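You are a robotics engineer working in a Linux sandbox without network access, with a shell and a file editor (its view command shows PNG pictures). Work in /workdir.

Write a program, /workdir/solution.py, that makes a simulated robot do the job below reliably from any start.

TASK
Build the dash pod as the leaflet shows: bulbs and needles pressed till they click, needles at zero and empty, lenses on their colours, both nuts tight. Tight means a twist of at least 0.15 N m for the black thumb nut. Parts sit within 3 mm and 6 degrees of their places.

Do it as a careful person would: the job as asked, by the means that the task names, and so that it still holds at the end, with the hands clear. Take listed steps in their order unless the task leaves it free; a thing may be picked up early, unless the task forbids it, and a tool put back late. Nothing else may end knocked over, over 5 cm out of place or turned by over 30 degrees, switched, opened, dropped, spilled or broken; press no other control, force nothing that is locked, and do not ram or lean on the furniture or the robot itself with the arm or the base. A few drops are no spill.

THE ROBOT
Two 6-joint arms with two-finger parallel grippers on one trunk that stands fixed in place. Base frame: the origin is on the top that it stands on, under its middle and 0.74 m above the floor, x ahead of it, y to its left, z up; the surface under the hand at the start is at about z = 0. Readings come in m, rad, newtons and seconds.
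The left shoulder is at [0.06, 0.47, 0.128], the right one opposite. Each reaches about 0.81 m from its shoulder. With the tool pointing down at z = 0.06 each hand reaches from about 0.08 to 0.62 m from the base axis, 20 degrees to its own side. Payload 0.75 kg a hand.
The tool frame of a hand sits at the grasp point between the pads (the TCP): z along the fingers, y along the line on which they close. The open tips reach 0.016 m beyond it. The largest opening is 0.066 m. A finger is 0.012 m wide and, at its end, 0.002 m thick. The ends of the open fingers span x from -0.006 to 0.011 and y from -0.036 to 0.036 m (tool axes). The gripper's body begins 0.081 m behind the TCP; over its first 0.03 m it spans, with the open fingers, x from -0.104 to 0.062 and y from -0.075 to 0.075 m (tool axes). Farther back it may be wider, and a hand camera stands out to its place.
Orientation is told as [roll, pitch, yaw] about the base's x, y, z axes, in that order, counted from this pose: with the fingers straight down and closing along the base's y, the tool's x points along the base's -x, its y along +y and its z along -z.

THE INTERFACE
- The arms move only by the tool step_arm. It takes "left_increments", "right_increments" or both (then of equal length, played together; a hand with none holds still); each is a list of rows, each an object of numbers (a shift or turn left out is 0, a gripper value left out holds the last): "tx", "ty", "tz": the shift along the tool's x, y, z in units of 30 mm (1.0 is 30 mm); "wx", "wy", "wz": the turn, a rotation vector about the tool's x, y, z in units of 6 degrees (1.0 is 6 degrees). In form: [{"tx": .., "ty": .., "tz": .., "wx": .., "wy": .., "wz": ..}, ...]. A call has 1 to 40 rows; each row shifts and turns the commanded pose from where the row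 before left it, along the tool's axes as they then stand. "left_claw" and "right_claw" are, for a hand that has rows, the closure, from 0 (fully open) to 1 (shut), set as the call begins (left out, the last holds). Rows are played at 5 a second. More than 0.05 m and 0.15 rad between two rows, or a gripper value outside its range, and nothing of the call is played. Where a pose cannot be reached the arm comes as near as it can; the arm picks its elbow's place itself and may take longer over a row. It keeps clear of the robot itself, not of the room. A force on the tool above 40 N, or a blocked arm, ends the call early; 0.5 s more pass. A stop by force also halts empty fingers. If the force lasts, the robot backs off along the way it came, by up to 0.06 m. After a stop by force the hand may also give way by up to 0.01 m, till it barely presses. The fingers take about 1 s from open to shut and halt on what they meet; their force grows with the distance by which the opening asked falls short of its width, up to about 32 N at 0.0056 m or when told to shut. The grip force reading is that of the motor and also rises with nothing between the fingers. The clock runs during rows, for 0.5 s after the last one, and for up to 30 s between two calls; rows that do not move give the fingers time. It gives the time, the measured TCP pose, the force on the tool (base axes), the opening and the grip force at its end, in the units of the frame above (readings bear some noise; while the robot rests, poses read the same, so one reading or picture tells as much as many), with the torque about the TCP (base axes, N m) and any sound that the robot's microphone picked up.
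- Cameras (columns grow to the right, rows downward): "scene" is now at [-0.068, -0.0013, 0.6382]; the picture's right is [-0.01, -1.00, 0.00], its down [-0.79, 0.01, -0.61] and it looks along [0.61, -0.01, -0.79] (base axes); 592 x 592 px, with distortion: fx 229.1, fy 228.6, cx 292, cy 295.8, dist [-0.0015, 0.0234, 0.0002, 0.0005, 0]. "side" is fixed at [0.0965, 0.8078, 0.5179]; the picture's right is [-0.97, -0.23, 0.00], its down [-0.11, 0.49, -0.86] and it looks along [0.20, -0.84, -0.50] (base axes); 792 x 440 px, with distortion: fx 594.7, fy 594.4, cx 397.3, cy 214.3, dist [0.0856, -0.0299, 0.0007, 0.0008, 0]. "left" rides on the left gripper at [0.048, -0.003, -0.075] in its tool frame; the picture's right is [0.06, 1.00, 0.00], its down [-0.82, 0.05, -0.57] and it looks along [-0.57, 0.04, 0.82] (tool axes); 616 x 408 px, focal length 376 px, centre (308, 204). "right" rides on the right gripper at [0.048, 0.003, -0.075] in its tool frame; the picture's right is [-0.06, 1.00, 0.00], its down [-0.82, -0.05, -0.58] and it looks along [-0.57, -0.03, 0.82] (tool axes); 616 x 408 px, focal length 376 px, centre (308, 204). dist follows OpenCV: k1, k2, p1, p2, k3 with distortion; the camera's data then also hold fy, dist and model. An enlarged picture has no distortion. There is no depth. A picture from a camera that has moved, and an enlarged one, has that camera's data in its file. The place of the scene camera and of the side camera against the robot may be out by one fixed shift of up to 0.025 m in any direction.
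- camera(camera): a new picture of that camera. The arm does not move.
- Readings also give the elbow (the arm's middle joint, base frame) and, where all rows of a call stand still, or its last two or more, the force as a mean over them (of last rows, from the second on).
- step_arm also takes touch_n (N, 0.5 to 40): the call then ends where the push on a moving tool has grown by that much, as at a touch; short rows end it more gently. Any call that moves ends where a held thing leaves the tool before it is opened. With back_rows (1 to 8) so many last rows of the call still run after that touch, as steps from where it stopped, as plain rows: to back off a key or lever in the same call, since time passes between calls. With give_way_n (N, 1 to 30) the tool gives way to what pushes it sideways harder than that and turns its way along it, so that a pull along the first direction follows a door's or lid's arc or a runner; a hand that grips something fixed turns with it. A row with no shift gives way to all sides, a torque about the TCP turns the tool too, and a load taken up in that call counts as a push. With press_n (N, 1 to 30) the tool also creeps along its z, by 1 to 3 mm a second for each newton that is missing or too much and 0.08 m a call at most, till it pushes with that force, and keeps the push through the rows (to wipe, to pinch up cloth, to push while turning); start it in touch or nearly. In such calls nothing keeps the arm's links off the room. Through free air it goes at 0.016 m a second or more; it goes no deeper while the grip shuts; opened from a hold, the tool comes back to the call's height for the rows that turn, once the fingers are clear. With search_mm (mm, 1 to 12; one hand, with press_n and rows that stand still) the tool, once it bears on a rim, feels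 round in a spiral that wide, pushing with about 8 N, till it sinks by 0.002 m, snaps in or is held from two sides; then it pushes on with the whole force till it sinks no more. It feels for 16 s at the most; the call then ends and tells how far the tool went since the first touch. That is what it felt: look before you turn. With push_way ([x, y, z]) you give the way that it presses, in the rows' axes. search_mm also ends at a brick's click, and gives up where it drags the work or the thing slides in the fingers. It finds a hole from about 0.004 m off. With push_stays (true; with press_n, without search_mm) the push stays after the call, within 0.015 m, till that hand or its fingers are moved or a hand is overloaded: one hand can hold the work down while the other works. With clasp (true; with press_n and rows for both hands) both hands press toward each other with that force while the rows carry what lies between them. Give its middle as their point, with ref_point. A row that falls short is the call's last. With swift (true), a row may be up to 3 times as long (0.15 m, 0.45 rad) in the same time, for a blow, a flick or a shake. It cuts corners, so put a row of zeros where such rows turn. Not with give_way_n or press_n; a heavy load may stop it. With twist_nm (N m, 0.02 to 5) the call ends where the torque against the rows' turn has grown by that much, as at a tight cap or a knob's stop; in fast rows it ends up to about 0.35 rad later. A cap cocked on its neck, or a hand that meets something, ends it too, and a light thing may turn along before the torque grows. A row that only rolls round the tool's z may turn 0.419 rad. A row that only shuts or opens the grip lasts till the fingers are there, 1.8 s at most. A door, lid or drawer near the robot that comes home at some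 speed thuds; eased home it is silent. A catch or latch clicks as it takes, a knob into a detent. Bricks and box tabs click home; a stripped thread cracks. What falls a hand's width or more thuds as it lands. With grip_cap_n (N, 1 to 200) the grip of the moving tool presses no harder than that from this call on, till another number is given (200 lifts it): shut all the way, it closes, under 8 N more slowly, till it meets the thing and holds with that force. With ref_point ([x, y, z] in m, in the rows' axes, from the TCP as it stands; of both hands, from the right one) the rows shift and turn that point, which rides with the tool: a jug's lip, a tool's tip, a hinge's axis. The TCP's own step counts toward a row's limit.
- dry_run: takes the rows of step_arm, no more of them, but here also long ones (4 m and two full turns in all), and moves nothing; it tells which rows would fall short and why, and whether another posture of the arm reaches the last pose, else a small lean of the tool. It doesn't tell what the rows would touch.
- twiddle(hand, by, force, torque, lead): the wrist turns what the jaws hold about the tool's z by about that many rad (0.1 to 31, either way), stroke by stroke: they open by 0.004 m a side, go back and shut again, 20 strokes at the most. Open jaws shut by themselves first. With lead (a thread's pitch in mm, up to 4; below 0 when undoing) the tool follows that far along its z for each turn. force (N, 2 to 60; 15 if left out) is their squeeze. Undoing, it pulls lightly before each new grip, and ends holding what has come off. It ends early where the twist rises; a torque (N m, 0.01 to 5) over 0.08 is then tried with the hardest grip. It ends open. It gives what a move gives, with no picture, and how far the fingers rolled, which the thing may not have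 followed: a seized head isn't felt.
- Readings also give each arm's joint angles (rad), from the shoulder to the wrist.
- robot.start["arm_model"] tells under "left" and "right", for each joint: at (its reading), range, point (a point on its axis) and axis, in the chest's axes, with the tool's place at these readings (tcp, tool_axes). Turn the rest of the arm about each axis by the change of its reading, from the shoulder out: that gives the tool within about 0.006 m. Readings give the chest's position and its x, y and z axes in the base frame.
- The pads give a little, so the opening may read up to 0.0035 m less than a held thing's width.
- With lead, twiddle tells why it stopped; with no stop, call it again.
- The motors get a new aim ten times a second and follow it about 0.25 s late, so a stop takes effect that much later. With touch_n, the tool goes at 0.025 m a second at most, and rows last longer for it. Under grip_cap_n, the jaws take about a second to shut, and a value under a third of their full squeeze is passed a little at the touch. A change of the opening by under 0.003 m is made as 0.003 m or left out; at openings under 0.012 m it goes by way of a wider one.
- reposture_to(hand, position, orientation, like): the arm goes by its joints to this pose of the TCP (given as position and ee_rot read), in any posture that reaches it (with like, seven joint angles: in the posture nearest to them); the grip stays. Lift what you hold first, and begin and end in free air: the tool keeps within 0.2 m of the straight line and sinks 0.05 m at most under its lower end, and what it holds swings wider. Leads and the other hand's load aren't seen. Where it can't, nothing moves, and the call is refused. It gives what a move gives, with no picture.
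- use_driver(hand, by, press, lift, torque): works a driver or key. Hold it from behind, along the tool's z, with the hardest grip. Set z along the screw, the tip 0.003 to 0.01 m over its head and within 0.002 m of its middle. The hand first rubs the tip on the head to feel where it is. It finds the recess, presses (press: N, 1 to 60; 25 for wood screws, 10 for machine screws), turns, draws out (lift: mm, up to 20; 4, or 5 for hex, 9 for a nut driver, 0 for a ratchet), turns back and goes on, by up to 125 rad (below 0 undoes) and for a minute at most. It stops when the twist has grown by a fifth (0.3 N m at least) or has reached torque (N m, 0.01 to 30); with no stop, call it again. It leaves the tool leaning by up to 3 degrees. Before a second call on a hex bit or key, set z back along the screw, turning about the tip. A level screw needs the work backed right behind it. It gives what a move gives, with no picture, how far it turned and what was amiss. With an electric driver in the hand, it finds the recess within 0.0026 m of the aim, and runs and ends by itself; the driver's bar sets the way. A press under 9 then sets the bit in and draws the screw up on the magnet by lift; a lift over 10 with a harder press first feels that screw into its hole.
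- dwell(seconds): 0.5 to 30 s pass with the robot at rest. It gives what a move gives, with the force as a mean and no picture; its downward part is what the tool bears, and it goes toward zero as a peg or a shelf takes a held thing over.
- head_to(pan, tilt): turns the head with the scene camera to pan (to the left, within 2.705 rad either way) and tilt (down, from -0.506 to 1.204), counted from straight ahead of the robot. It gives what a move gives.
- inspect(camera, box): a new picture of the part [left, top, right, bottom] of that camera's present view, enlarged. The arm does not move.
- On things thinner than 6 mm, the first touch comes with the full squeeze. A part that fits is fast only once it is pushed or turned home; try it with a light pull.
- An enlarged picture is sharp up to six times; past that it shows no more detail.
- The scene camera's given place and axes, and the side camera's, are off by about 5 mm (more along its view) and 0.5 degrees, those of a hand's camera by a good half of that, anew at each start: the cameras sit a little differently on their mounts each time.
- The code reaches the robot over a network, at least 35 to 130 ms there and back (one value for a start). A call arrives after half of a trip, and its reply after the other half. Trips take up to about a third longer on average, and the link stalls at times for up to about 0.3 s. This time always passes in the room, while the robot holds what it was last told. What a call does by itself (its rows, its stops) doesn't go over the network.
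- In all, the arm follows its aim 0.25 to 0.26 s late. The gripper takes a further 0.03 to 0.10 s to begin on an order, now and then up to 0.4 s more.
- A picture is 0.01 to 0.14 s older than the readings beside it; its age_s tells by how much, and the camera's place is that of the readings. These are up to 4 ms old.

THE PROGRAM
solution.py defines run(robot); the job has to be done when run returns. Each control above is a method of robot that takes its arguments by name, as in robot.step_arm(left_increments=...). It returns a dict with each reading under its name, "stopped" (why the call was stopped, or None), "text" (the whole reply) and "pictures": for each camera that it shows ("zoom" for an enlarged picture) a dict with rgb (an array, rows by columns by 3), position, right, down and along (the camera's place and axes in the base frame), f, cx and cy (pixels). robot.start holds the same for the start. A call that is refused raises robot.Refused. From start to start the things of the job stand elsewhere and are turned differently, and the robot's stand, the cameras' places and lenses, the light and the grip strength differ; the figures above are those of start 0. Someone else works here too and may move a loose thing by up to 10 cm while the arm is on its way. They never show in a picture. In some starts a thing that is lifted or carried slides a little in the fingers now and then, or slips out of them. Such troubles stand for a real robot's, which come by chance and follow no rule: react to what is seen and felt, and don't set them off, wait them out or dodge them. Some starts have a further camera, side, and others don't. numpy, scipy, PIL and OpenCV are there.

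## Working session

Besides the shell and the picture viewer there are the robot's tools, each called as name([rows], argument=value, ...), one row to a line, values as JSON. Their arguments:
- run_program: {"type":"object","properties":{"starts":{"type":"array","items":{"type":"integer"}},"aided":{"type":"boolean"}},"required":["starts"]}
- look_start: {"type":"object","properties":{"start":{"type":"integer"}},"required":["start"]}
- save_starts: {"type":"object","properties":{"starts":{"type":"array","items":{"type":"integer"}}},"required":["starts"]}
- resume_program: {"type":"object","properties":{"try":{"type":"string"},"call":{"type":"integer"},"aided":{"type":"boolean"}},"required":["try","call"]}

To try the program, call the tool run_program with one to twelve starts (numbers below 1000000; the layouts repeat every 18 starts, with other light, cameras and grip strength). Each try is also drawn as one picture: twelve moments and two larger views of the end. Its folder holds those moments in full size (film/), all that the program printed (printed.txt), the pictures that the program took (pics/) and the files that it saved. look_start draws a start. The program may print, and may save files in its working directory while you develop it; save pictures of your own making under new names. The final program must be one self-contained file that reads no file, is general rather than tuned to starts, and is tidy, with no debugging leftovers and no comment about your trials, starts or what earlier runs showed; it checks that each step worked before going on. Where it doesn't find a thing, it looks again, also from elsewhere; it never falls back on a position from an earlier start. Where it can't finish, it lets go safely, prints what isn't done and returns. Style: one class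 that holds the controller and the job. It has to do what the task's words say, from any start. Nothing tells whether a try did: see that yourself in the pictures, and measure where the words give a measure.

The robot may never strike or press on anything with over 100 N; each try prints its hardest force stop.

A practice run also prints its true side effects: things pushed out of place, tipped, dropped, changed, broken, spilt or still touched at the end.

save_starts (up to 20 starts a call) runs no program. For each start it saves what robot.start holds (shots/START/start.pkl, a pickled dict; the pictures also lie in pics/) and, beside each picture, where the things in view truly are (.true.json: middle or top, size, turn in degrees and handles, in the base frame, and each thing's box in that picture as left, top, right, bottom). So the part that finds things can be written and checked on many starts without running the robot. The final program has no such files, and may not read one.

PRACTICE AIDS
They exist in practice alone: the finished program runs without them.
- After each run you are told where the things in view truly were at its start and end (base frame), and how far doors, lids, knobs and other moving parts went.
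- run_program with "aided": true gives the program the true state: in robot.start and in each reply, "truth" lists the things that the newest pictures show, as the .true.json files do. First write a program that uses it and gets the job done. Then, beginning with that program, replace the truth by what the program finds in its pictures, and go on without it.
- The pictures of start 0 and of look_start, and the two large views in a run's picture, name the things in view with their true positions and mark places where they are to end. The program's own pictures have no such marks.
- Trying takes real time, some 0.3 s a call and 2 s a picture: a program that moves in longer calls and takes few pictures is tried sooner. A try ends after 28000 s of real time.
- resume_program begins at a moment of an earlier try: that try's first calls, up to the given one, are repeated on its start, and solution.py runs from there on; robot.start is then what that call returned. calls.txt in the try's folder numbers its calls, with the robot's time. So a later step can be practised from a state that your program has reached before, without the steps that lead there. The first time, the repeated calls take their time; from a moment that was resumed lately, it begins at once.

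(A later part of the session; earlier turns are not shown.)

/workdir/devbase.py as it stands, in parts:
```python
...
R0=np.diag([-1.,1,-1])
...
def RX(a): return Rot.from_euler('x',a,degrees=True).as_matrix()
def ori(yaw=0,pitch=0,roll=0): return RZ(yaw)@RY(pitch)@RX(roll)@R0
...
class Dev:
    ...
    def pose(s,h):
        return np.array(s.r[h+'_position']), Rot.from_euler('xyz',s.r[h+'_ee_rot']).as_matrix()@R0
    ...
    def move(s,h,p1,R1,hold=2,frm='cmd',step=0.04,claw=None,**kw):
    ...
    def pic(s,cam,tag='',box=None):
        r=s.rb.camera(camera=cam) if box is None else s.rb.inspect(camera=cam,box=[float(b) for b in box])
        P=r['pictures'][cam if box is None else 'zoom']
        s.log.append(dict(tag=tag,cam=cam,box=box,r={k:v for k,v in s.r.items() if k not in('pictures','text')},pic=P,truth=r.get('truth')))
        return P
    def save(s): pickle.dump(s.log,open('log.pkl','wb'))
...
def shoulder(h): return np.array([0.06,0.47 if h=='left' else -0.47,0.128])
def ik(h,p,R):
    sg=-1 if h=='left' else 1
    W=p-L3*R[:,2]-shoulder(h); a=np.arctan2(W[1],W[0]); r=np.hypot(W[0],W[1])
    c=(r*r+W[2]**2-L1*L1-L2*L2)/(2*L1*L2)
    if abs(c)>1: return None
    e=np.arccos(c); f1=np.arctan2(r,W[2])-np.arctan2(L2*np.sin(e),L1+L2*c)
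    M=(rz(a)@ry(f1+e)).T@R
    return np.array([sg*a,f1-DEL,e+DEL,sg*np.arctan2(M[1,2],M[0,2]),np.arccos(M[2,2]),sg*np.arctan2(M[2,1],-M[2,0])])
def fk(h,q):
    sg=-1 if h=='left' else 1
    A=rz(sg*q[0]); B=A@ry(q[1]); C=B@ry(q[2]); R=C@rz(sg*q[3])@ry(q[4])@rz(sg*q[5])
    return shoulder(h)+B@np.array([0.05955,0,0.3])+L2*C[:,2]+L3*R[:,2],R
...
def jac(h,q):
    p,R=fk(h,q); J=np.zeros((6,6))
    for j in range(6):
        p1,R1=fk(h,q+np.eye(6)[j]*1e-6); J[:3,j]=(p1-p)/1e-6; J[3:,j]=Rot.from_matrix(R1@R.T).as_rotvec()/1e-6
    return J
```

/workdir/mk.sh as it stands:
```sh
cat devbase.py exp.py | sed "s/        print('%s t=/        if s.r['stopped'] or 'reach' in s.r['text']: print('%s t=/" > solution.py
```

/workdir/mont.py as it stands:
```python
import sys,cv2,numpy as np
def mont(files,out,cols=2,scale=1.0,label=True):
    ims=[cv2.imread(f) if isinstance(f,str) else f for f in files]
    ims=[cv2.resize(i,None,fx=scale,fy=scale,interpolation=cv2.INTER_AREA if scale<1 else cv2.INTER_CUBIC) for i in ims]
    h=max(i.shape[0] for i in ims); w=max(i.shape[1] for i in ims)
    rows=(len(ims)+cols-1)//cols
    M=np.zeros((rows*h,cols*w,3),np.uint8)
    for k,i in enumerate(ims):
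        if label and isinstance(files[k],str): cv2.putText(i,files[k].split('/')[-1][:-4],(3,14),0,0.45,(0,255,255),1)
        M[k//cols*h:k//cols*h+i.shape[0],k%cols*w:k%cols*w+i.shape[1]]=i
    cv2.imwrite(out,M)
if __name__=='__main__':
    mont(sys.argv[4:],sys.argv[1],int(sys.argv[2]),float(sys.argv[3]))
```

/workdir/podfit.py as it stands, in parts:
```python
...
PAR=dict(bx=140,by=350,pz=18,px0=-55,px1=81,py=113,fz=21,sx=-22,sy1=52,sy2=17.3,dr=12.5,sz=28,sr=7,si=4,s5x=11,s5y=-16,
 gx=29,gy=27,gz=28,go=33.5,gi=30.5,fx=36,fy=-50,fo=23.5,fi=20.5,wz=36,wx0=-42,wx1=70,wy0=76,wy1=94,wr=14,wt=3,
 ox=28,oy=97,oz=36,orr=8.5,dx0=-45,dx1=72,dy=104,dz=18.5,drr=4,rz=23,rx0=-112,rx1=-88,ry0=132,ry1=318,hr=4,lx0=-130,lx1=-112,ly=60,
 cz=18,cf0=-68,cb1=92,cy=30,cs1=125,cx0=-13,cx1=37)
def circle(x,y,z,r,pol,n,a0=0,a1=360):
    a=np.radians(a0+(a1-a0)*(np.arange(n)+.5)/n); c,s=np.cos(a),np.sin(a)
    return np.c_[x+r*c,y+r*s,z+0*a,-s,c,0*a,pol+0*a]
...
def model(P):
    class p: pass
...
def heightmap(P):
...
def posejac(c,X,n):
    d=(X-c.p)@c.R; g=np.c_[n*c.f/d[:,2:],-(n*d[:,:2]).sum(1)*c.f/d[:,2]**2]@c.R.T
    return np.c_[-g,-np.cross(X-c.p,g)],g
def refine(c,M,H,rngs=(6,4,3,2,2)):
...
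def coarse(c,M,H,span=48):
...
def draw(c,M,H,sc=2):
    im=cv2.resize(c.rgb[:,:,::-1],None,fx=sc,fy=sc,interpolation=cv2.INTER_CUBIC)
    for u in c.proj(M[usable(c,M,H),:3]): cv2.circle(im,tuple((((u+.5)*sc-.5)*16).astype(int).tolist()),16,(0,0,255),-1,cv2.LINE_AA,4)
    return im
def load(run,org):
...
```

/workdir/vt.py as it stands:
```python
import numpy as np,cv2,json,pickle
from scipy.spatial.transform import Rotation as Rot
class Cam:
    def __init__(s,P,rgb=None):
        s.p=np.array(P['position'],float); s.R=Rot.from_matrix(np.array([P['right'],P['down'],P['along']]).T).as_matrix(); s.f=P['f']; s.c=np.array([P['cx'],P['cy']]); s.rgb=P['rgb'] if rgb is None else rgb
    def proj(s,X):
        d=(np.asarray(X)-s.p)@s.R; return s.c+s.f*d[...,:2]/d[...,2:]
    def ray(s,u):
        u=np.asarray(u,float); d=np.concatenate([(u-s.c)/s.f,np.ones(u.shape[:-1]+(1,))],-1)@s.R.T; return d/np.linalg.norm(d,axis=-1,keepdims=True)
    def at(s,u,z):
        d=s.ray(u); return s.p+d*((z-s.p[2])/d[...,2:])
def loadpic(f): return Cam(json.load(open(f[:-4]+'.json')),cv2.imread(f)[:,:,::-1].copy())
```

View /workdir/tmp/a.png

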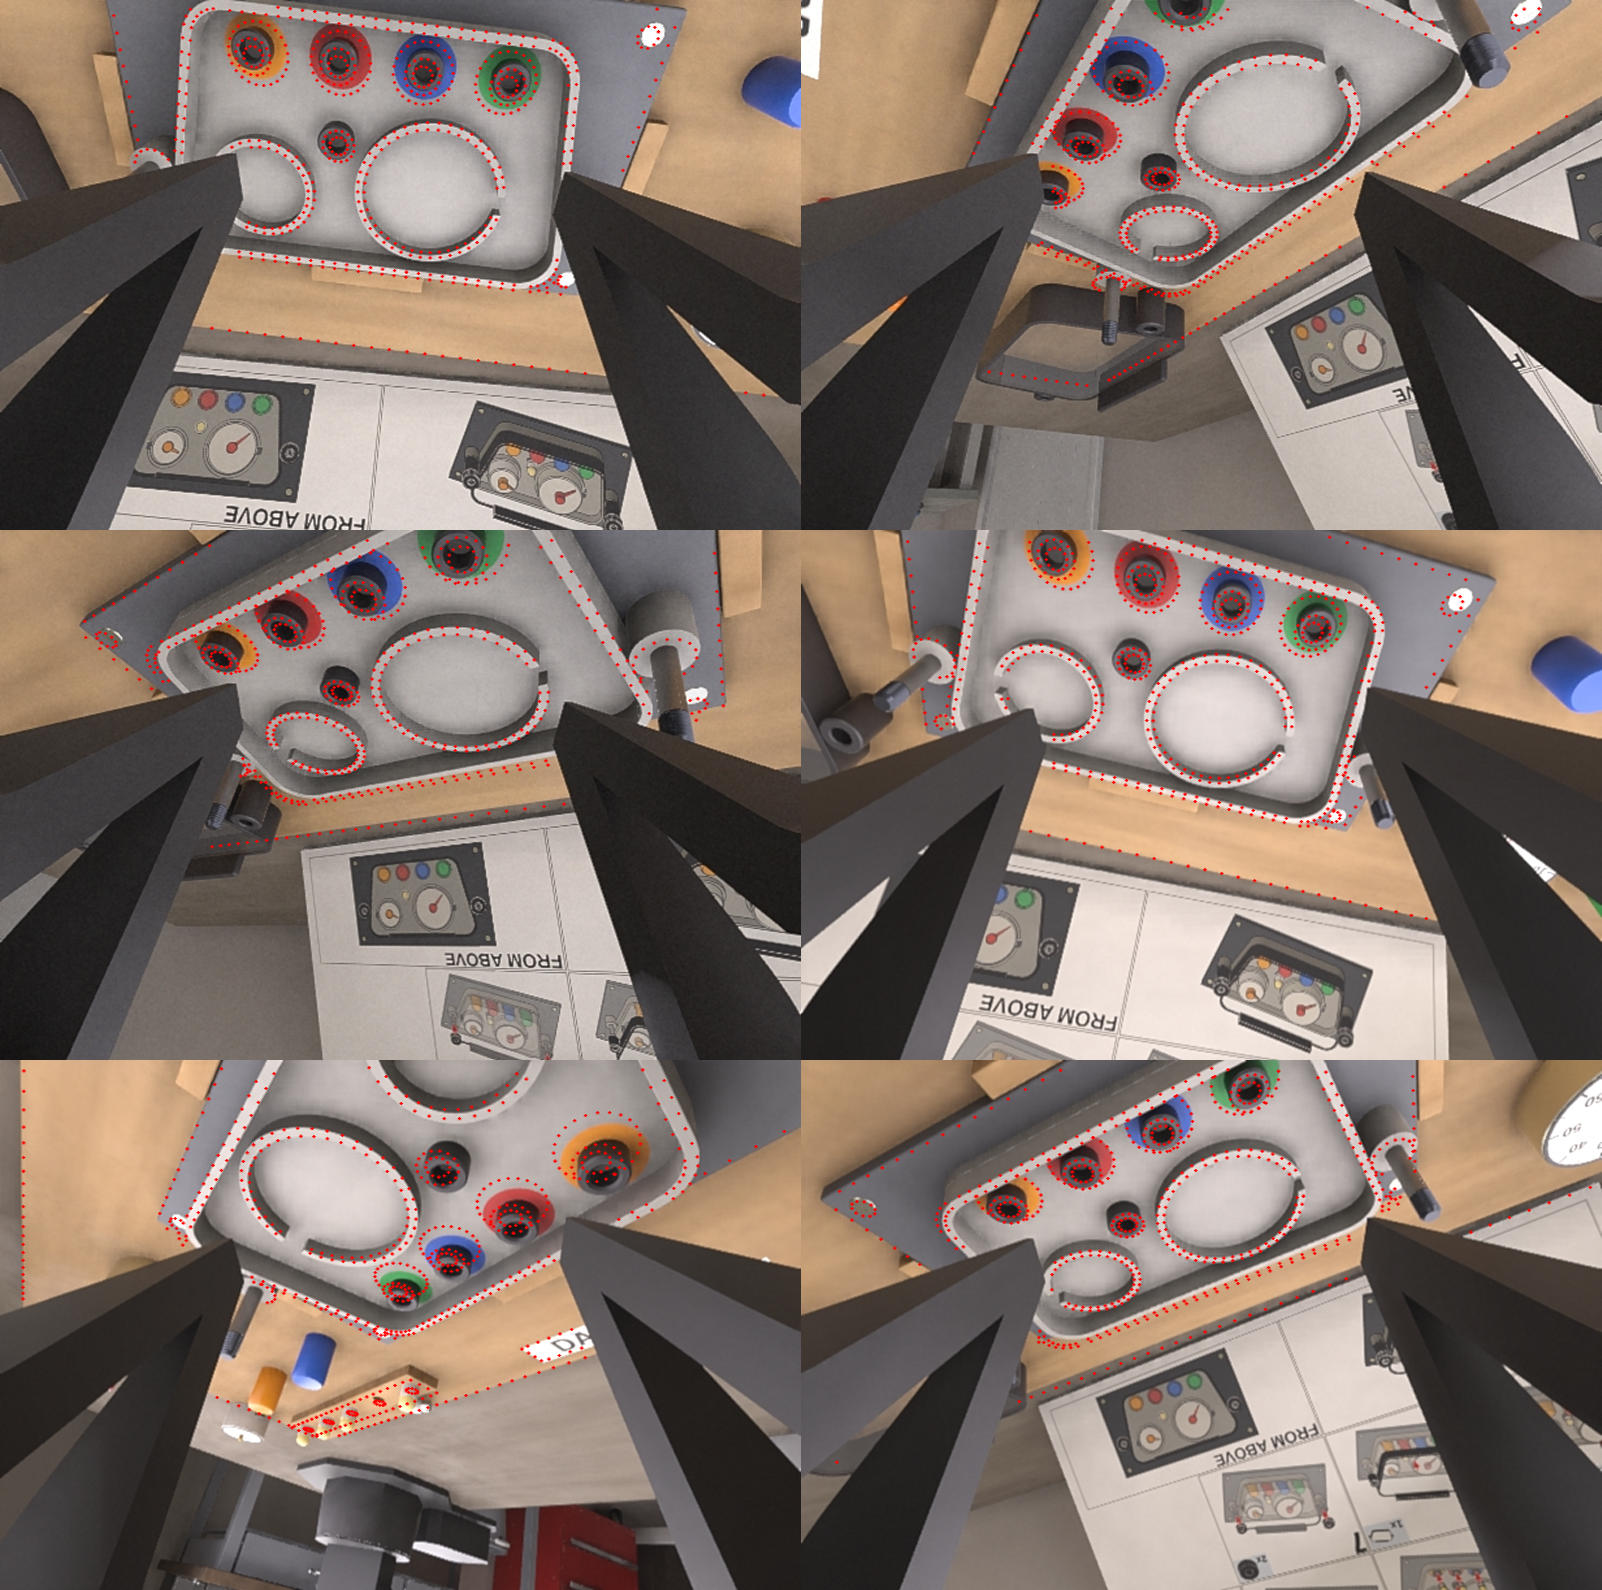

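```bash
cd /workdir; cat > podfit2.py <<'EOF'
from podfit import *
P=dict(PAR); P.update(wx1=69,wy1=92,wy0=75,wz=35,fz=20,dr=12.3)
C=load('runs/005_start7',np.array([.35,-.01,0]))+load('runs/005_start0',np.array([.35,-.01,0]))
C=[c for c in C if c.e['tag']!='small']
for c in C: c.c=c.c-0.5
M,N=model(P);H=heightmap(P)
prev=None
for c in C:
    if c.e['tag']=='full': coarse(c,M,H); refine(c,M,H); prev=c
    elif c.e['tag']=='zoom': c.p=prev.p.copy(); c.R=prev.R.copy()
    else: c.p=c.p+np.array([-7,-20.2,-4.1])*1e-3
C=[c for c in C if c.e['cam']!='scene']
keys=[k for k in P if k not in('bx','by','cz','cf0','cb1','cy','cs1','cx0','cx1')]
for rng in (7,6,5,4,3,3,2,2,2,1.5,1.5):
    M,N=model(P);H=heightmap(P)
    dM=np.stack([(model({**P,k:P[k]+.01})[0][:,:3]-M[:,:3])/.01 for k in keys],-1)
    A=np.eye(len(keys))*0.5; b=np.zeros(len(keys)); Q=[]
    for c in C:
        n_,q=refine(c,M,H,(rng,)); Q.append(q)
        if q>1 or q<0.15: continue
        idx,v,n,w0=c.obs; X=M[idx,:3]; r=((v-c.proj(X))*n).sum(1); w=w0/(1+(r/(rng*.3))**2)**2
        J,g=posejac(c,X,n); K=np.einsum('ni,nik->nk',g,dM[idx]); Jw=J*w[:,None]
        S=np.linalg.inv(J.T@Jw+np.eye(6)); B=K.T@Jw
        A+=K.T@(K*w[:,None])-B@S@B.T; b+=K.T@(w*r)-B@S@(Jw.T@r)
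    x=np.linalg.solve(A,b)*1.3
    for k,d in zip(keys,x): P[k]+=d
    print(rng,np.percentile(Q,[0,10,50,90]),np.abs(x).max())
sd=np.sqrt(np.diag(np.linalg.inv(A)))*.5
print(', '.join('%s=%.2f(%.2f)'%(k,P[k],s) for k,s in zip(keys,sd)))
pickle.dump(P,open('tmp/P.pkl','wb'))
from mont import mont; M,N=model(P); Z=[c for c in C if c.e['tag']=='zoom']; mont([draw(c,M,H,1.4) for c in (Z[0],Z[5],C[9],C[40])],'tmp/a.png',2)
EOF
time python3 podfit2.py
```

```text
7 [0.15 0.23 0.35 0.44] 4.187473481377056
6 [0.09 0.19 0.39 0.59] 2.329692197166051
5 [0.05 0.23 0.75 0.83] 1.0905589766276231
4 [0.04 0.25 0.81 0.85] 0.6134715005276212
3 [0.06 0.25 0.82 0.86] 0.16386571261397176
3 [0.05 0.29 0.82 0.86] 0.12425012777839571
2 [0.06 0.29 0.83 0.86] 0.20930966723555464
2 [0.06 0.3  0.83 0.86] 0.16594173306587942
2 [0.06 0.31 0.84 0.87] 0.12036538183501451
1.5 [0.06 0.31 0.84 0.87] 0.13095164119510025
1.5 [0.06 0.31 0.84 0.87] 0.08427711911346408
pz=19.92(0.04), px0=-58.87(0.02), px1=77.99(0.03), py=113.04(0.03), fz=26.41(0.03), sx=-27.11(0.02), sy1=51.21(0.01), sy2=17.07(0.01), dr=12.39(0.00), sz=33.98(0.03), sr=7.10(0.01), si=4.22(0.01), s5x=6.08(0.03), s5y=-16.71(0.01), gx=26.11(0.02), gy=26.07(0.01), gz=33.17(0.03), go=33.66(0.01), gi=30.31(0.01), fx=32.14(0.03), fy=-50.24(0.01), fo=23.65(0.01), fi=20.25(0.01), wz=38.16(0.03), wx0=-44.19(0.02), wx1=66.33(0.03), wy0=76.38(0.02), wy1=90.31(0.02), wr=18.39(0.02), wt=3.54(0.00), ox=26.05(0.03), oy=96.37(0.02), oz=38.37(0.04), orr=9.59(0.01), dx0=-48.14(0.03), dx1=68.36(0.04), dy=103.42(0.03), dz=20.44(0.05), drr=4.23(0.01), rz=20.24(0.05), rx0=-112.82(0.06), rx1=-87.69(0.05), ry0=133.01(0.06), ry1=318.04(0.49), hr=3.89(0.04), lx0=-131.76(0.03), lx1=-113.46(0.03), ly=60.60(0.04)
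real	0m19.409s
user	0m32.589s
sys	0m1.033s
```

View /workdir/tmp/a.png

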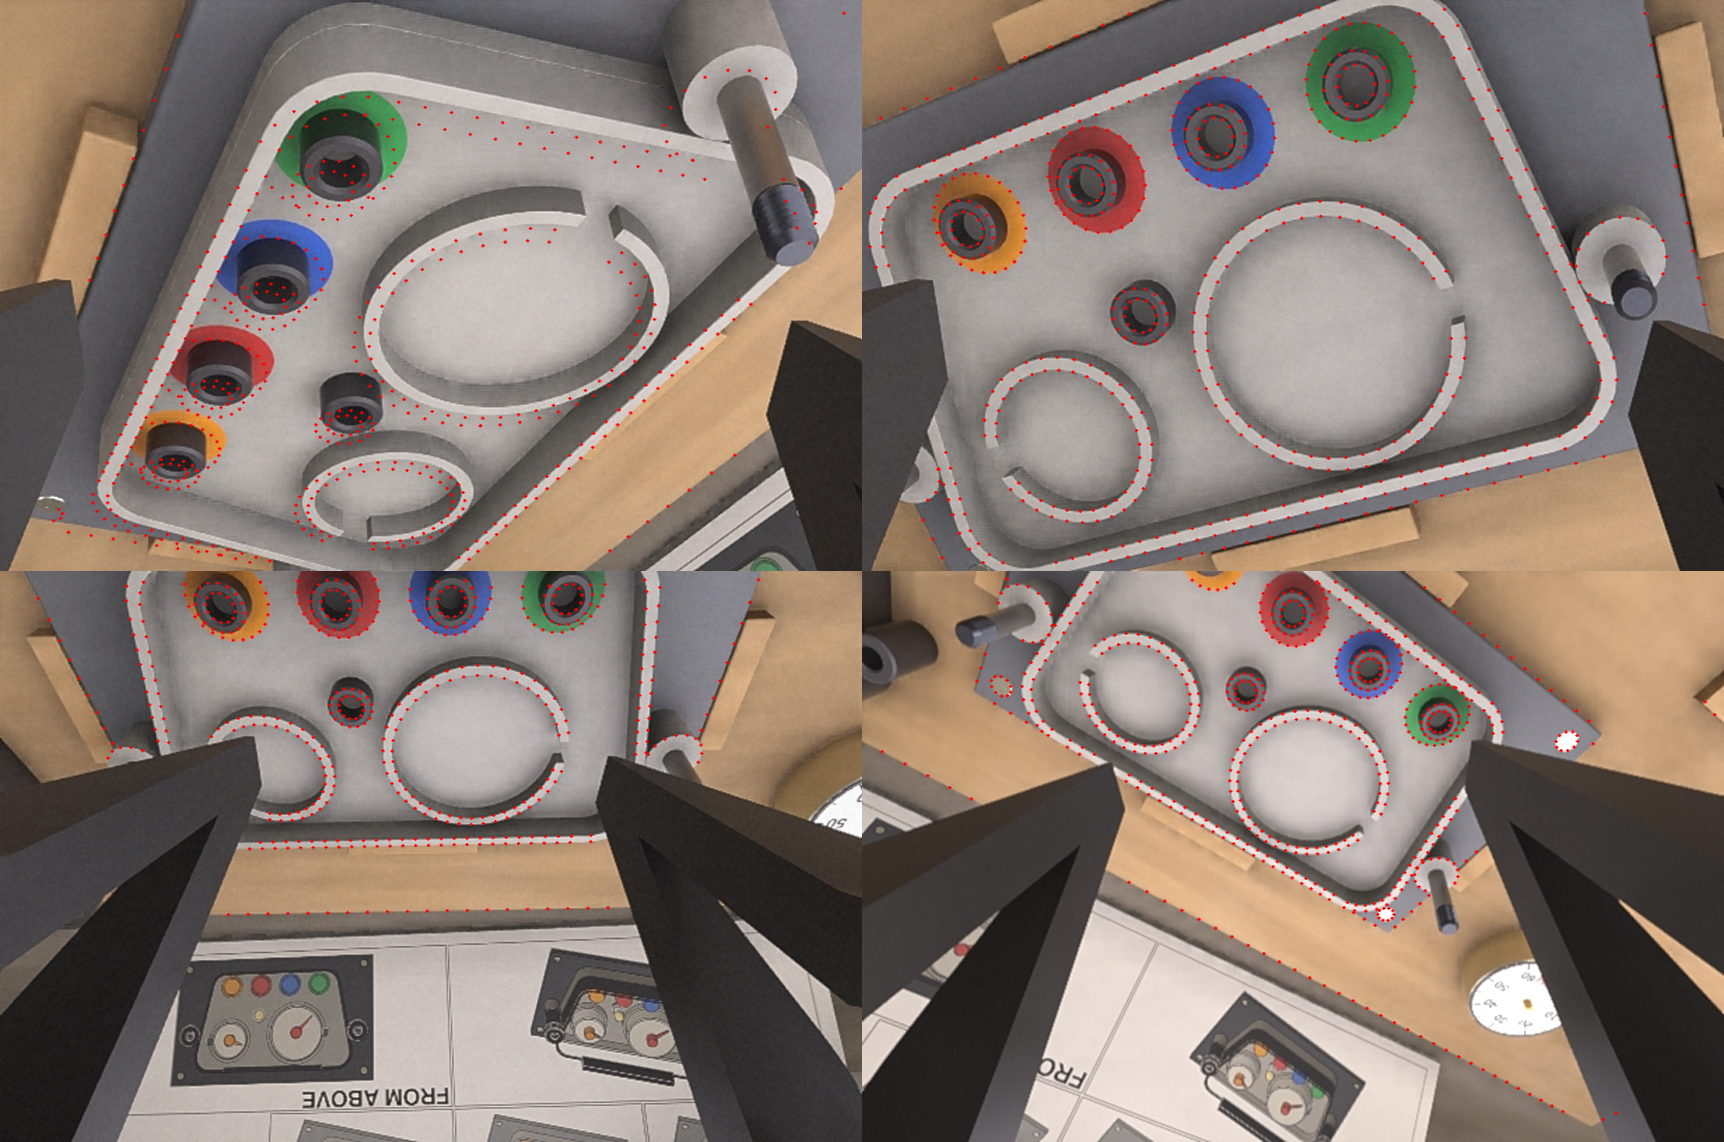

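```bash
cd /workdir; python3 - <<'EOF'
import re
s=open('podfit2.py').read()
s=s.replace("P=dict(PAR); P.update(wx1=69,wy1=92,wy0=75,wz=35,fz=20,dr=12.3)","P=pickle.load(open('tmp/P.pkl','rb')); P.update(oy=96,sy1=51,ox=26,sx=-27,fy=-50,gx=26,cf0=-70,cb1=88,cs1=123,cx0=-16,cx1=35,cz=20)")
s=s.replace("('bx','by','cz'","('oy','sy1','ox','sx','fy','cz'").replace("(7,6,5,4,3,3,2,2,2,1.5,1.5)","(4,3,3,2,2,2,1.5,1.5)")
s=s.replace("C=[c for c in C if c.e['cam']!='scene']","for c in C:\n    if c.e['cam']=='scene': coarse(c,M,H,60); refine(c,M,H)").replace("tmp/P.pkl','wb","tmp/P2.pkl','wb")
s=s.replace("mont([draw","print([(c.p-c.p0).round(4).tolist() for c in C if c.e['cam']=='scene'][:10]); mont([draw").replace("(Z[0],Z[5],C[9],C[40])","(C[2],C[4],C[5],C[6])")
open('podfit3.py','w').write(s)
EOF
time python3 podfit3.py
```

```text
4 [0.14 0.71 0.83 0.86] 0.5551857155697619
3 [0.15 0.74 0.84 0.87] 0.2937250326371597
3 [0.15 0.75 0.85 0.88] 0.12539472947794153
2 [0.16 0.77 0.86 0.9 ] 0.124193370232927
2 [0.16 0.77 0.87 0.91] 0.10195142082001073
2 [0.15 0.78 0.87 0.91] 0.07256015391468884
1.5 [0.15 0.78 0.87 0.91] 0.05201136262586663
1.5 [0.15 0.78 0.87 0.91] 0.022352848704378092
bx=139.33(0.02), by=349.25(0.13), pz=19.80(0.03), px0=-58.62(0.01), px1=77.70(0.02), py=112.54(0.02), fz=26.24(0.03), sy2=17.00(0.00), dr=12.37(0.00), sz=33.24(0.02), sr=7.51(0.00), si=4.37(0.01), s5x=6.02(0.01), s5y=-16.98(0.01), gx=26.01(0.01), gy=25.99(0.01), gz=33.00(0.02), go=33.51(0.00), gi=30.19(0.00), fx=32.02(0.01), fo=23.55(0.01), fi=20.18(0.01), wz=37.95(0.02), wx0=-43.98(0.00), wx1=66.07(0.01), wy0=76.07(0.01), wy1=89.95(0.01), wr=18.29(0.02), wt=3.52(0.00), oz=38.13(0.03), orr=9.56(0.01), dx0=-47.95(0.02), dx1=68.09(0.03), dy=103.01(0.02), dz=20.33(0.04), drr=4.20(0.01), rz=19.82(0.04), rx0=-112.43(0.04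), rx1=-87.50(0.03), ry0=132.54(0.04), ry1=317.38(0.14), hr=4.38(0.03), lx0=-131.14(0.02), lx1=-112.94(0.02), ly=60.25(0.04)
[[-0.0025, -0.0245, -0.0072], [-0.0173, -0.0164, 0.0061], [0.002, -0.0287, -0.0078], [0.0008, -0.0352, -0.007], [0.0015, -0.0208, -0.0049], [-0.0001, -0.0189, 0.0002], [0.016, -0.0252, -0.0073], [0.002, -0.0364, -0.0022], [-0.0173, -0.0273, -0.0415], [-0.0124, -0.0246, 0.0006]]
real	0m13.876s
user	0m22.282s
sys	0m0.911s
```

```bash
cd /workdir; cat > kinerr.py <<'EOF'
from podfit import *
P=pickle.load(open('tmp/P2.pkl','rb')); M,N=model(P);H=heightmap(P); out={}
org=np.array([.35,-.01,0])
for st in (0,7):
    C=[c for c in load(f'runs/005_start{st}',org) if c.e['tag'] in('full','small')]; D=[]
    for c in C:
        c.c=c.c-.5
        coarse(c,M,H); n,q=refine(c,M,H,(6,4,3,2,2,1.5))
        if q>0.6: D.append(dict(h=c.e['cam'],tag=c.e['tag'],r=c.e['r'],p=c.p+org,R=c.R,p0=c.p0+org,R0=c.R0,q=q))
        else: print('bad',q)
    out[st]=D
pickle.dump(out,open('tmp/kin.pkl','wb'))
EOF
python3 kinerr.py; cat > kinerr2.py <<'EOF'
from devbase import *
from scipy.optimize import least_squares
np.set_printoptions(precision=2,suppress=True,linewidth=200)
out=pickle.load(open('tmp/kin.pkl','rb'))
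lg=lambda R:Rot.from_matrix(R).as_rotvec()
for st,D in out.items():
  for h in('left','right'):
    E=[d for d in D if d['h']==h]
    T=[(np.array(d['r'][h+'_position']),Rot.from_euler('xyz',d['r'][h+'_ee_rot']).as_matrix()@R0) for d in E]
    Q=np.array([ik(h,*t) for t in T])
    cp=np.array([R.T@(d['p0']-p) for d,(p,R) in zip(E,T)]); cR=Rot.from_matrix([R.T@d['R0'] for d,(p,R) in zip(E,T)])
    print('==',st,h,len(E),'given mount',cp.mean(0)*1e3,cp.std(0)*1e3,np.degrees(cR.mean().as_euler('xyz')))
    cp=cp.mean(0);cR=cR.mean().as_matrix()
    def feats(q):
        a=q[1]+q[2]; g3=np.array([-np.sin(a),0,np.cos(a)])
        p,R=fk(h,q); J=jac(h,q); S=shoulder(h); return J
    def grav(q):
        J=jac(h,q); p,R=fk(h,q); com=-0.1*R[:,2]
        t=J[2]+np.cross(J[3:].T,com)[:,2]   # dz/dq of the hand's mass
        return -t
    G=np.array([grav(q) for q in Q])
    def res(x,mode):
        o=[]
        for q,d,g in zip(Q,E,G):
            dq=x[:6].copy()
            if mode>0: dq=dq+x[12:18]*g
            if mode>1: dq=dq+x[18:24]*(q-Q.mean(0))
            p,R=fk(h,q+dq); pc=p+R@(cp+x[6:9]); Rc=R@Rot.from_rotvec(x[9:12]).as_matrix()@cR
            o.append(np.r_[(pc-d['p'])*1e3,lg(Rc@d['R'].T)*250])
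        return np.r_[np.ravel(o),x[6:9]/.003*.3,x[9:12]/.005*.3,x[12:]*.1]
    for mode in(0,1,2):
        r=least_squares(res,np.zeros(24),args=(mode,)); e=r.fun[:6*len(E)].reshape(-1,6)
        print(mode,'dq deg',np.degrees(r.x[:6]),'cam',r.x[6:9]*1e3,np.degrees(r.x[9:12]),'grav',r.x[12:18],'gain',r.x[18:]*100,'\n    rms mm',e[:,:3].std(0),'deg',np.degrees(e[:,3:].std(0)/250))
EOF
python3 kinerr2.py
```

```text
== 0 left 47 given mount [ 46.85  -3.65 -74.03] [0.15 0.14 0.18] [-35.22   0.01  86.55]
0 dq deg [-0.44  0.14 -0.03  0.14  0.58 -1.85] cam [-1.41 -1.15  4.01] [0.13 0.27 0.01] grav [0. 0. 0. 0. 0. 0.] gain [0. 0. 0. 0. 0. 0.] 
    rms mm [0.4  0.59 0.52] deg [0.1  0.08 0.05]
1 dq deg [-0.43  0.66 -0.91  0.13  0.57 -1.86] cam [-1.46 -1.14  3.6 ] [0.11 0.26 0.01] grav [-0.   -0.02  0.05 -0.04 -0.04  0.  ] gain [0. 0. 0. 0. 0. 0.] 
    rms mm [0.41 0.56 0.16] deg [0.13 0.05 0.05]
2 dq deg [-0.41  1.28 -1.    0.21  0.35 -1.85] cam [-0.88 -1.14  1.24] [0.11 0.27 0.01] grav [ 0.   -0.03  0.06  0.18 -0.13 -0.  ] gain [-1.51 -0.24 -0.37  1.74 -0.42 -0.1 ] 
    rms mm [0.17 0.42 0.16] deg [0.1  0.07 0.08]
== 0 right 48 given mount [ 47.89   2.67 -74.86] [0.14 0.13 0.15] [-35.11  -0.07  93.38]
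0 dq deg [-0.17  0.21 -0.63 -0.37  0.97 -1.83] cam [-0.96  3.54  1.36] [-0.34  0.16 -0.03] grav [0. 0. 0. 0. 0. 0.] gain [0. 0. 0. 0. 0. 0.] 
    rms mm [0.31 0.66 0.8 ] deg [0.15 0.08 0.07]
1 dq deg [-0.17  0.05 -3.67 -0.36  1.01 -1.84] cam [-0.96  3.48  1.1 ] [-0.32  0.16 -0.03] grav [-0.    0.01  0.17 -0.01 -0.09  0.  ] gain [0. 0. 0. 0. 0. 0.] 
    rms mm [0.34 0.61 0.6 ] deg [0.16 0.07 0.07]
2 dq deg [-0.18 -0.53 -2.21 -0.42  0.73 -1.83] cam [-0.8   3.35 -0.55] [-0.34  0.15 -0.03] grav [-0.    0.03  0.09  0.18 -0.    0.  ] gain [-0.75 -0.57  0.22  1.57  0.57  0.  ] 
    rms mm [0.29 0.47 0.63] deg [0.14 0.08 0.09]
== 7 left 47 given mount [ 46.83  -3.66 -74.08] [0.16 0.17 0.17] [-35.08   0.01  86.59]
0 dq deg [ 1.3   0.48 -0.53 -3.31 -0.15  0.11] cam [ 0.85  0.62 -2.08] [ 0.04 -0.   -0.01] grav [0. 0. 0. 0. 0. 0.] gain [0. 0. 0. 0. 0. 0.] 
    rms mm [0.45 0.24 0.31] deg [0.06 0.09 0.04]
1 dq deg [ 1.3   0.47 -1.68 -3.31 -0.13  0.11] cam [ 0.85  0.66 -2.1 ] [ 0.04  0.   -0.01] grav [ 0.    0.    0.06 -0.01 -0.02  0.  ] gain [0. 0. 0. 0. 0. 0.] 
    rms mm [0.45 0.21 0.21] deg [0.05 0.1  0.04]
2 dq deg [ 1.31  0.6  -0.99 -3.29 -0.37  0.11] cam [ 1.17  0.67 -3.5 ] [ 0.04 -0.   -0.01] grav [-0.    0.    0.03  0.05  0.07  0.  ] gain [-0.91 -0.2   0.01  0.4   0.48 -0.04] 
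    rms mm [0.29 0.23 0.19] deg [0.07 0.08 0.05]
== 7 right 48 given mount [ 47.87   2.7  -74.85] [0.14 0.2  0.17] [-35.1    0.01  93.45]
0 dq deg [ 1.23  0.13 -0.02 -2.5  -0.66 -3.32] cam [-0.18  0.82  1.06] [ 0.1   0.25 -0.01] grav [0. 0. 0. 0. 0. 0.] gain [0. 0. 0. 0. 0. 0.] 
    rms mm [0.18 0.37 0.27] deg [0.09 0.07 0.04]
1 dq deg [ 1.23  0.19  0.44 -2.51 -0.66 -3.32] cam [-0.19  0.84  1.13] [ 0.09  0.25 -0.01] grav [-0.   -0.   -0.03  0.01  0.    0.  ] gain [0. 0. 0. 0. 0. 0.] 
    rms mm [0.19 0.36 0.26] deg [0.1  0.06 0.04]
2 dq deg [ 1.23  0.34  0.29 -2.48 -0.68 -3.31] cam [-0.16  0.82  0.91] [ 0.09  0.25 -0.01] grav [-0.   -0.01 -0.02 -0.07 -0.01  0.  ] gain [-0.09  0.05 -0.05 -0.82 -0.04 -0.  ] 
    rms mm [0.19 0.37 0.25] deg [0.1  0.06 0.04]
```

```bash
cd /workdir
cat > exp.py <<'EOF'
def run(robot):
    d=Dev(robot); rng=np.random.default_rng(1)
    d.move('right',np.array([0.25,-0.40,0.22]),R0)
    robot.head_to(pan=0,tilt=0.6)
    d.move('left',np.array([0.22,0.12,0.16]),ori(-60,0))
    for c in (0,.25,.5,.75,.9,1):
        d.move('left',*d.cmd['left'],claw=c,hold=6); print(c,d.r['left_width'],d.r['left_grip_force'])
        d.pic('left','open'); d.pic('left','openz',[158,70,458,270])
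    for c in (1,0.7):
      for yaw in (0,-90):
        d.move('left',np.array([0.2,0.1,0.33]),ori(yaw,0),claw=c,hold=5)
        d.move('right',np.array([0.24,-0.12,0.36]),RX(80)@ori(90),claw=0)
        d.pic('right','side')
        P=d.pic('right','side'); u=proj(P,d.pose('left')[0]); d.pic('right','sidez',[u[0]-120,max(0,u[1]-80),u[0]+120,u[1]+80])
        P=d.pic('scene','side'); u=proj(P,d.pose('left')[0]+[0,0,0.08]); d.pic('scene','sidez',[u[0]-100,u[1]-100,u[0]+100,u[1]+100])
    d.save()
EOF
sh mk.sh
```

```text
(no output)
```

run_program(starts=[7])

```text
start 7: the program ran to its end; ended at 45 s after 49 calls; force stops 0; side effects: none; picture: runs/009_start7/film.png
truly, at the start (base frame, m): green lamp lens middle [0.424, 0.26, 0.027], turned -6.0 degrees; blue lamp lens middle [0.315, 0.15, 0.027], turned -90.0 degrees; red lamp lens middle [0.417, 0.334, 0.027], turned -154.0 degrees; orange lamp lens middle [0.314, 0.231, 0.027], turned 79.0 degrees; speedometer middle [0.41, 0.183, 0.027], turned -90.0 degrees; fuel gauge middle [0.292, 0.337, 0.027], turned -98.0 degrees; dash pod cover middle [0.411, -0.248, 0.034], turned -90.0 degrees; dash bulb middle [0.25, 0.295, 0.025], turned -90.0 degrees; dash bulb middle [0.25, 0.255, 0.025], turned -90.0 degrees; dash bulb middle [0.25, 0.215, 0.025], turned -90.0 degrees; dash bulb middle [0.227, 0.161, 0.018], turned 8.0 degrees; dash bulb middle [0.25, 0.135, 0.025], turned -90.0 degrees; long needle middle [0.251, -0.147, 0.017], turned -171.0 degrees; short needle middle [0.288, -0.247, 0.017], turned 139.0 degrees; black thumb nut middle [0.191, -0.266, 0.012], turned 88.0 degrees; black thumb nut middle [0.321, -0.339, 0.019], turned -111.0 degrees
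truly, at the end (base frame, m): green lamp lens middle [0.424, 0.26, 0.027], turned -6.0 degrees; blue lamp lens middle [0.315, 0.15, 0.027], turned -90.0 degrees; red lamp lens middle [0.417, 0.334, 0.027], turned -154.0 degrees; orange lamp lens middle [0.314, 0.231, 0.027], turned 79.0 degrees; speedometer middle [0.41, 0.183, 0.027], turned -90.0 degrees; fuel gauge middle [0.292, 0.337, 0.027], turned -98.0 degrees; dash pod cover middle [0.411, -0.248, 0.034], turned -90.0 degrees; dash bulb middle [0.25, 0.295, 0.025], turned -90.0 degrees; dash bulb middle [0.25, 0.255, 0.025], turned -90.0 degrees; dash bulb middle [0.25, 0.215, 0.025], turned -90.0 degrees; dash bulb middle [0.227, 0.161, 0.018], turned 8.0 degrees; dash bulb middle [0.25, 0.135, 0.025], turned -90.0 degrees; long needle middle [0.251, -0.147, 0.017], turned -171.0 degrees; short needle middle [0.288, -0.247, 0.017], turned 139.0 degrees; black thumb nut middle [0.191, -0.266, 0.012], turned 88.0 degrees; black thumb nut middle [0.321, -0.339, 0.019], turned -111.0 degrees
0 0.066 0.1
0.25 0.0501 0.1
0.5 0.033 0.1
0.75 0.0171 0.0
0.9 0.006 0.1
1 0.0 26.1
```

```bash
cd /workdir; python3 -c "
import pickle,numpy as np,cv2
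from mont import mont
L=pickle.load(open('runs/009_start7/log.pkl','rb'))
g=lambda e:(255*(e['pic']['rgb'][:,:,::-1]/255.)**.55).astype(np.uint8)
Z=[e for e in L if e['tag']=='open'];Y=[e for e in L if e['tag']=='openz']
mont([g(e) for e in (Z[0],Z[3],Z[5],Y[2],Y[3],Y[5])],'tmp/a.png',3,0.95)
Z=[e for e in L if e['tag']=='sidez']
mont([g(e) for e in (Z[0],Z[2],Z[6],Z[1],Z[3],Z[7])],'tmp/b.png',3,0.9)
"
```

```text
(no output)
```

View /workdir/tmp/a.png

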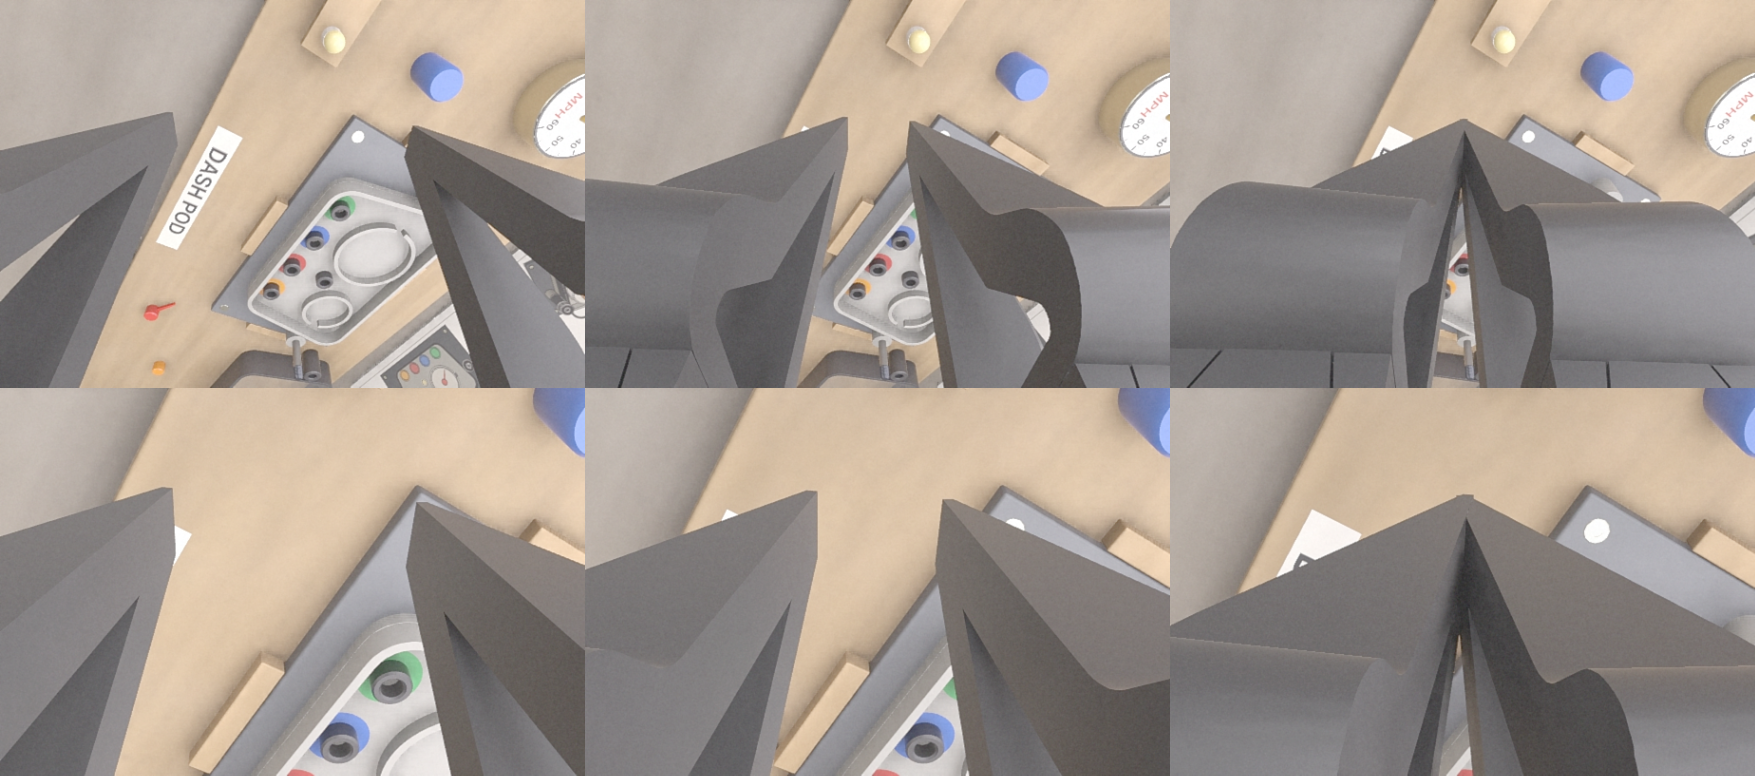

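View /workdir/tmp/b.png

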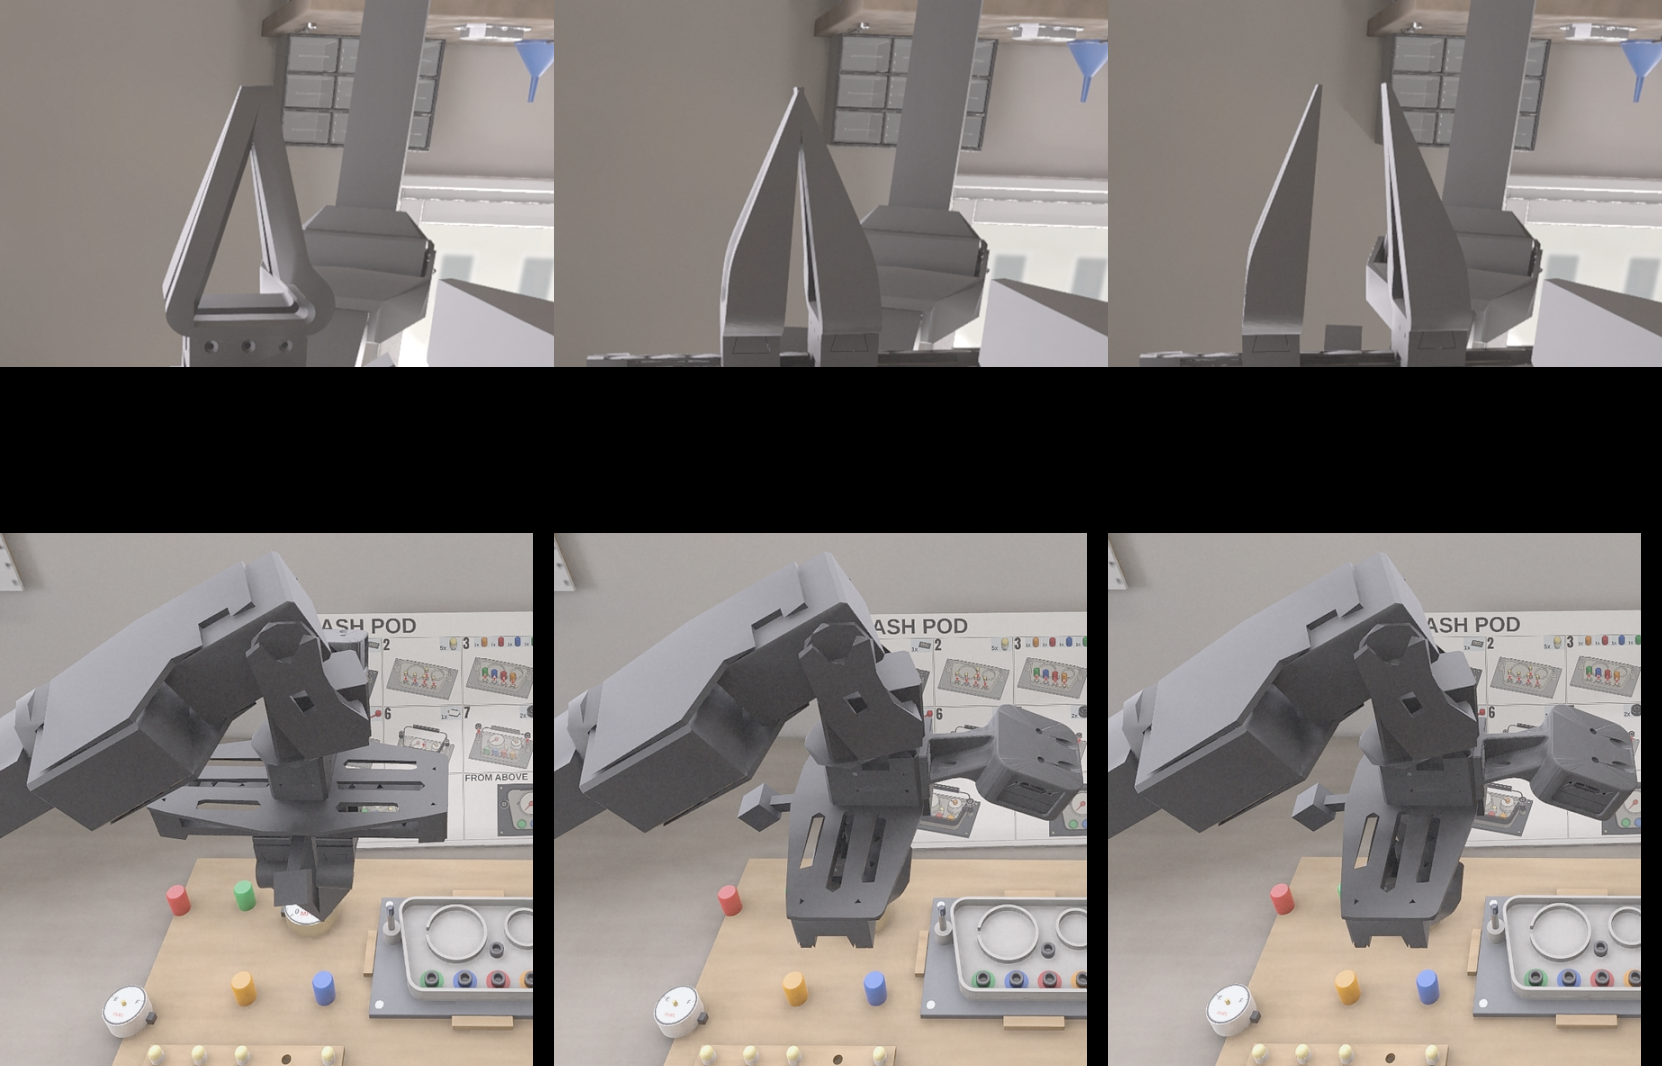

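```bash
cd /workdir; cat > grid.py <<'EOF'
import cv2,numpy as np
def crop(rgb,x0,y0,w,h,sc,gamma=1.0,step=10):
    im=(255*(rgb[y0:y0+h,x0:x0+w,::-1]/255.)**gamma).astype(np.uint8)
    im=cv2.resize(im,None,fx=sc,fy=sc,interpolation=cv2.INTER_CUBIC)
    for x in range((x0//step+1)*step,x0+w,step):
        X=int((x-x0+.5)*sc); cv2.putText(im,str(x),(X-10,10),0,.33,(0,0,255))
        for y in range((y0//step+1)*step,y0+h,step): cv2.circle(im,(X,int((y-y0+.5)*sc)),1,(0,0,255),-1)
    for y in range((y0//step+1)*step,y0+h,step): cv2.putText(im,str(y),(0,int((y-y0+.5)*sc)+4),0,.33,(0,0,255))
    return im
EOF
python3 -c "
import pickle,numpy as np,cv2
from mont import mont
from grid import crop
from vt import *
from devbase import R0
L=pickle.load(open('runs/009_start7/log.pkl','rb'))
Z=[e for e in L if e['tag']=='sidez']
mont([crop(Z[0]['pic']['rgb'],150,70,280,338,2.2,.55,20),crop(Z[6]['pic']['rgb'],110,70,320,338,2.2,.55,20)],'tmp/a.png',2)
for e in (Z[0],Z[6]):
    c=Cam(e['pic']); p=np.array(e['r']['left_position']); R=Rot.from_euler('xyz',e['r']['left_ee_rot']).as_matrix()@R0
    print(c.f,c.c,R.T@(c.p-p),(R.T@c.R).round(2).T,e['r']['left_width'])
"
```

```text
964.5 [159.9 523.6] [-0.03819162 -0.30834713  0.00511947] [[ 1.    0.01 -0.06]
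 [-0.05 -0.42 -0.91]
 [-0.04  0.91 -0.42]] 0.0
964.5 [157.1 523.6] [-0.30629029  0.0366956   0.00524443] [[ 0.02 -1.   -0.06]
 [-0.42  0.05 -0.9 ]
 [ 0.91  0.05 -0.42]] 0.0201
```

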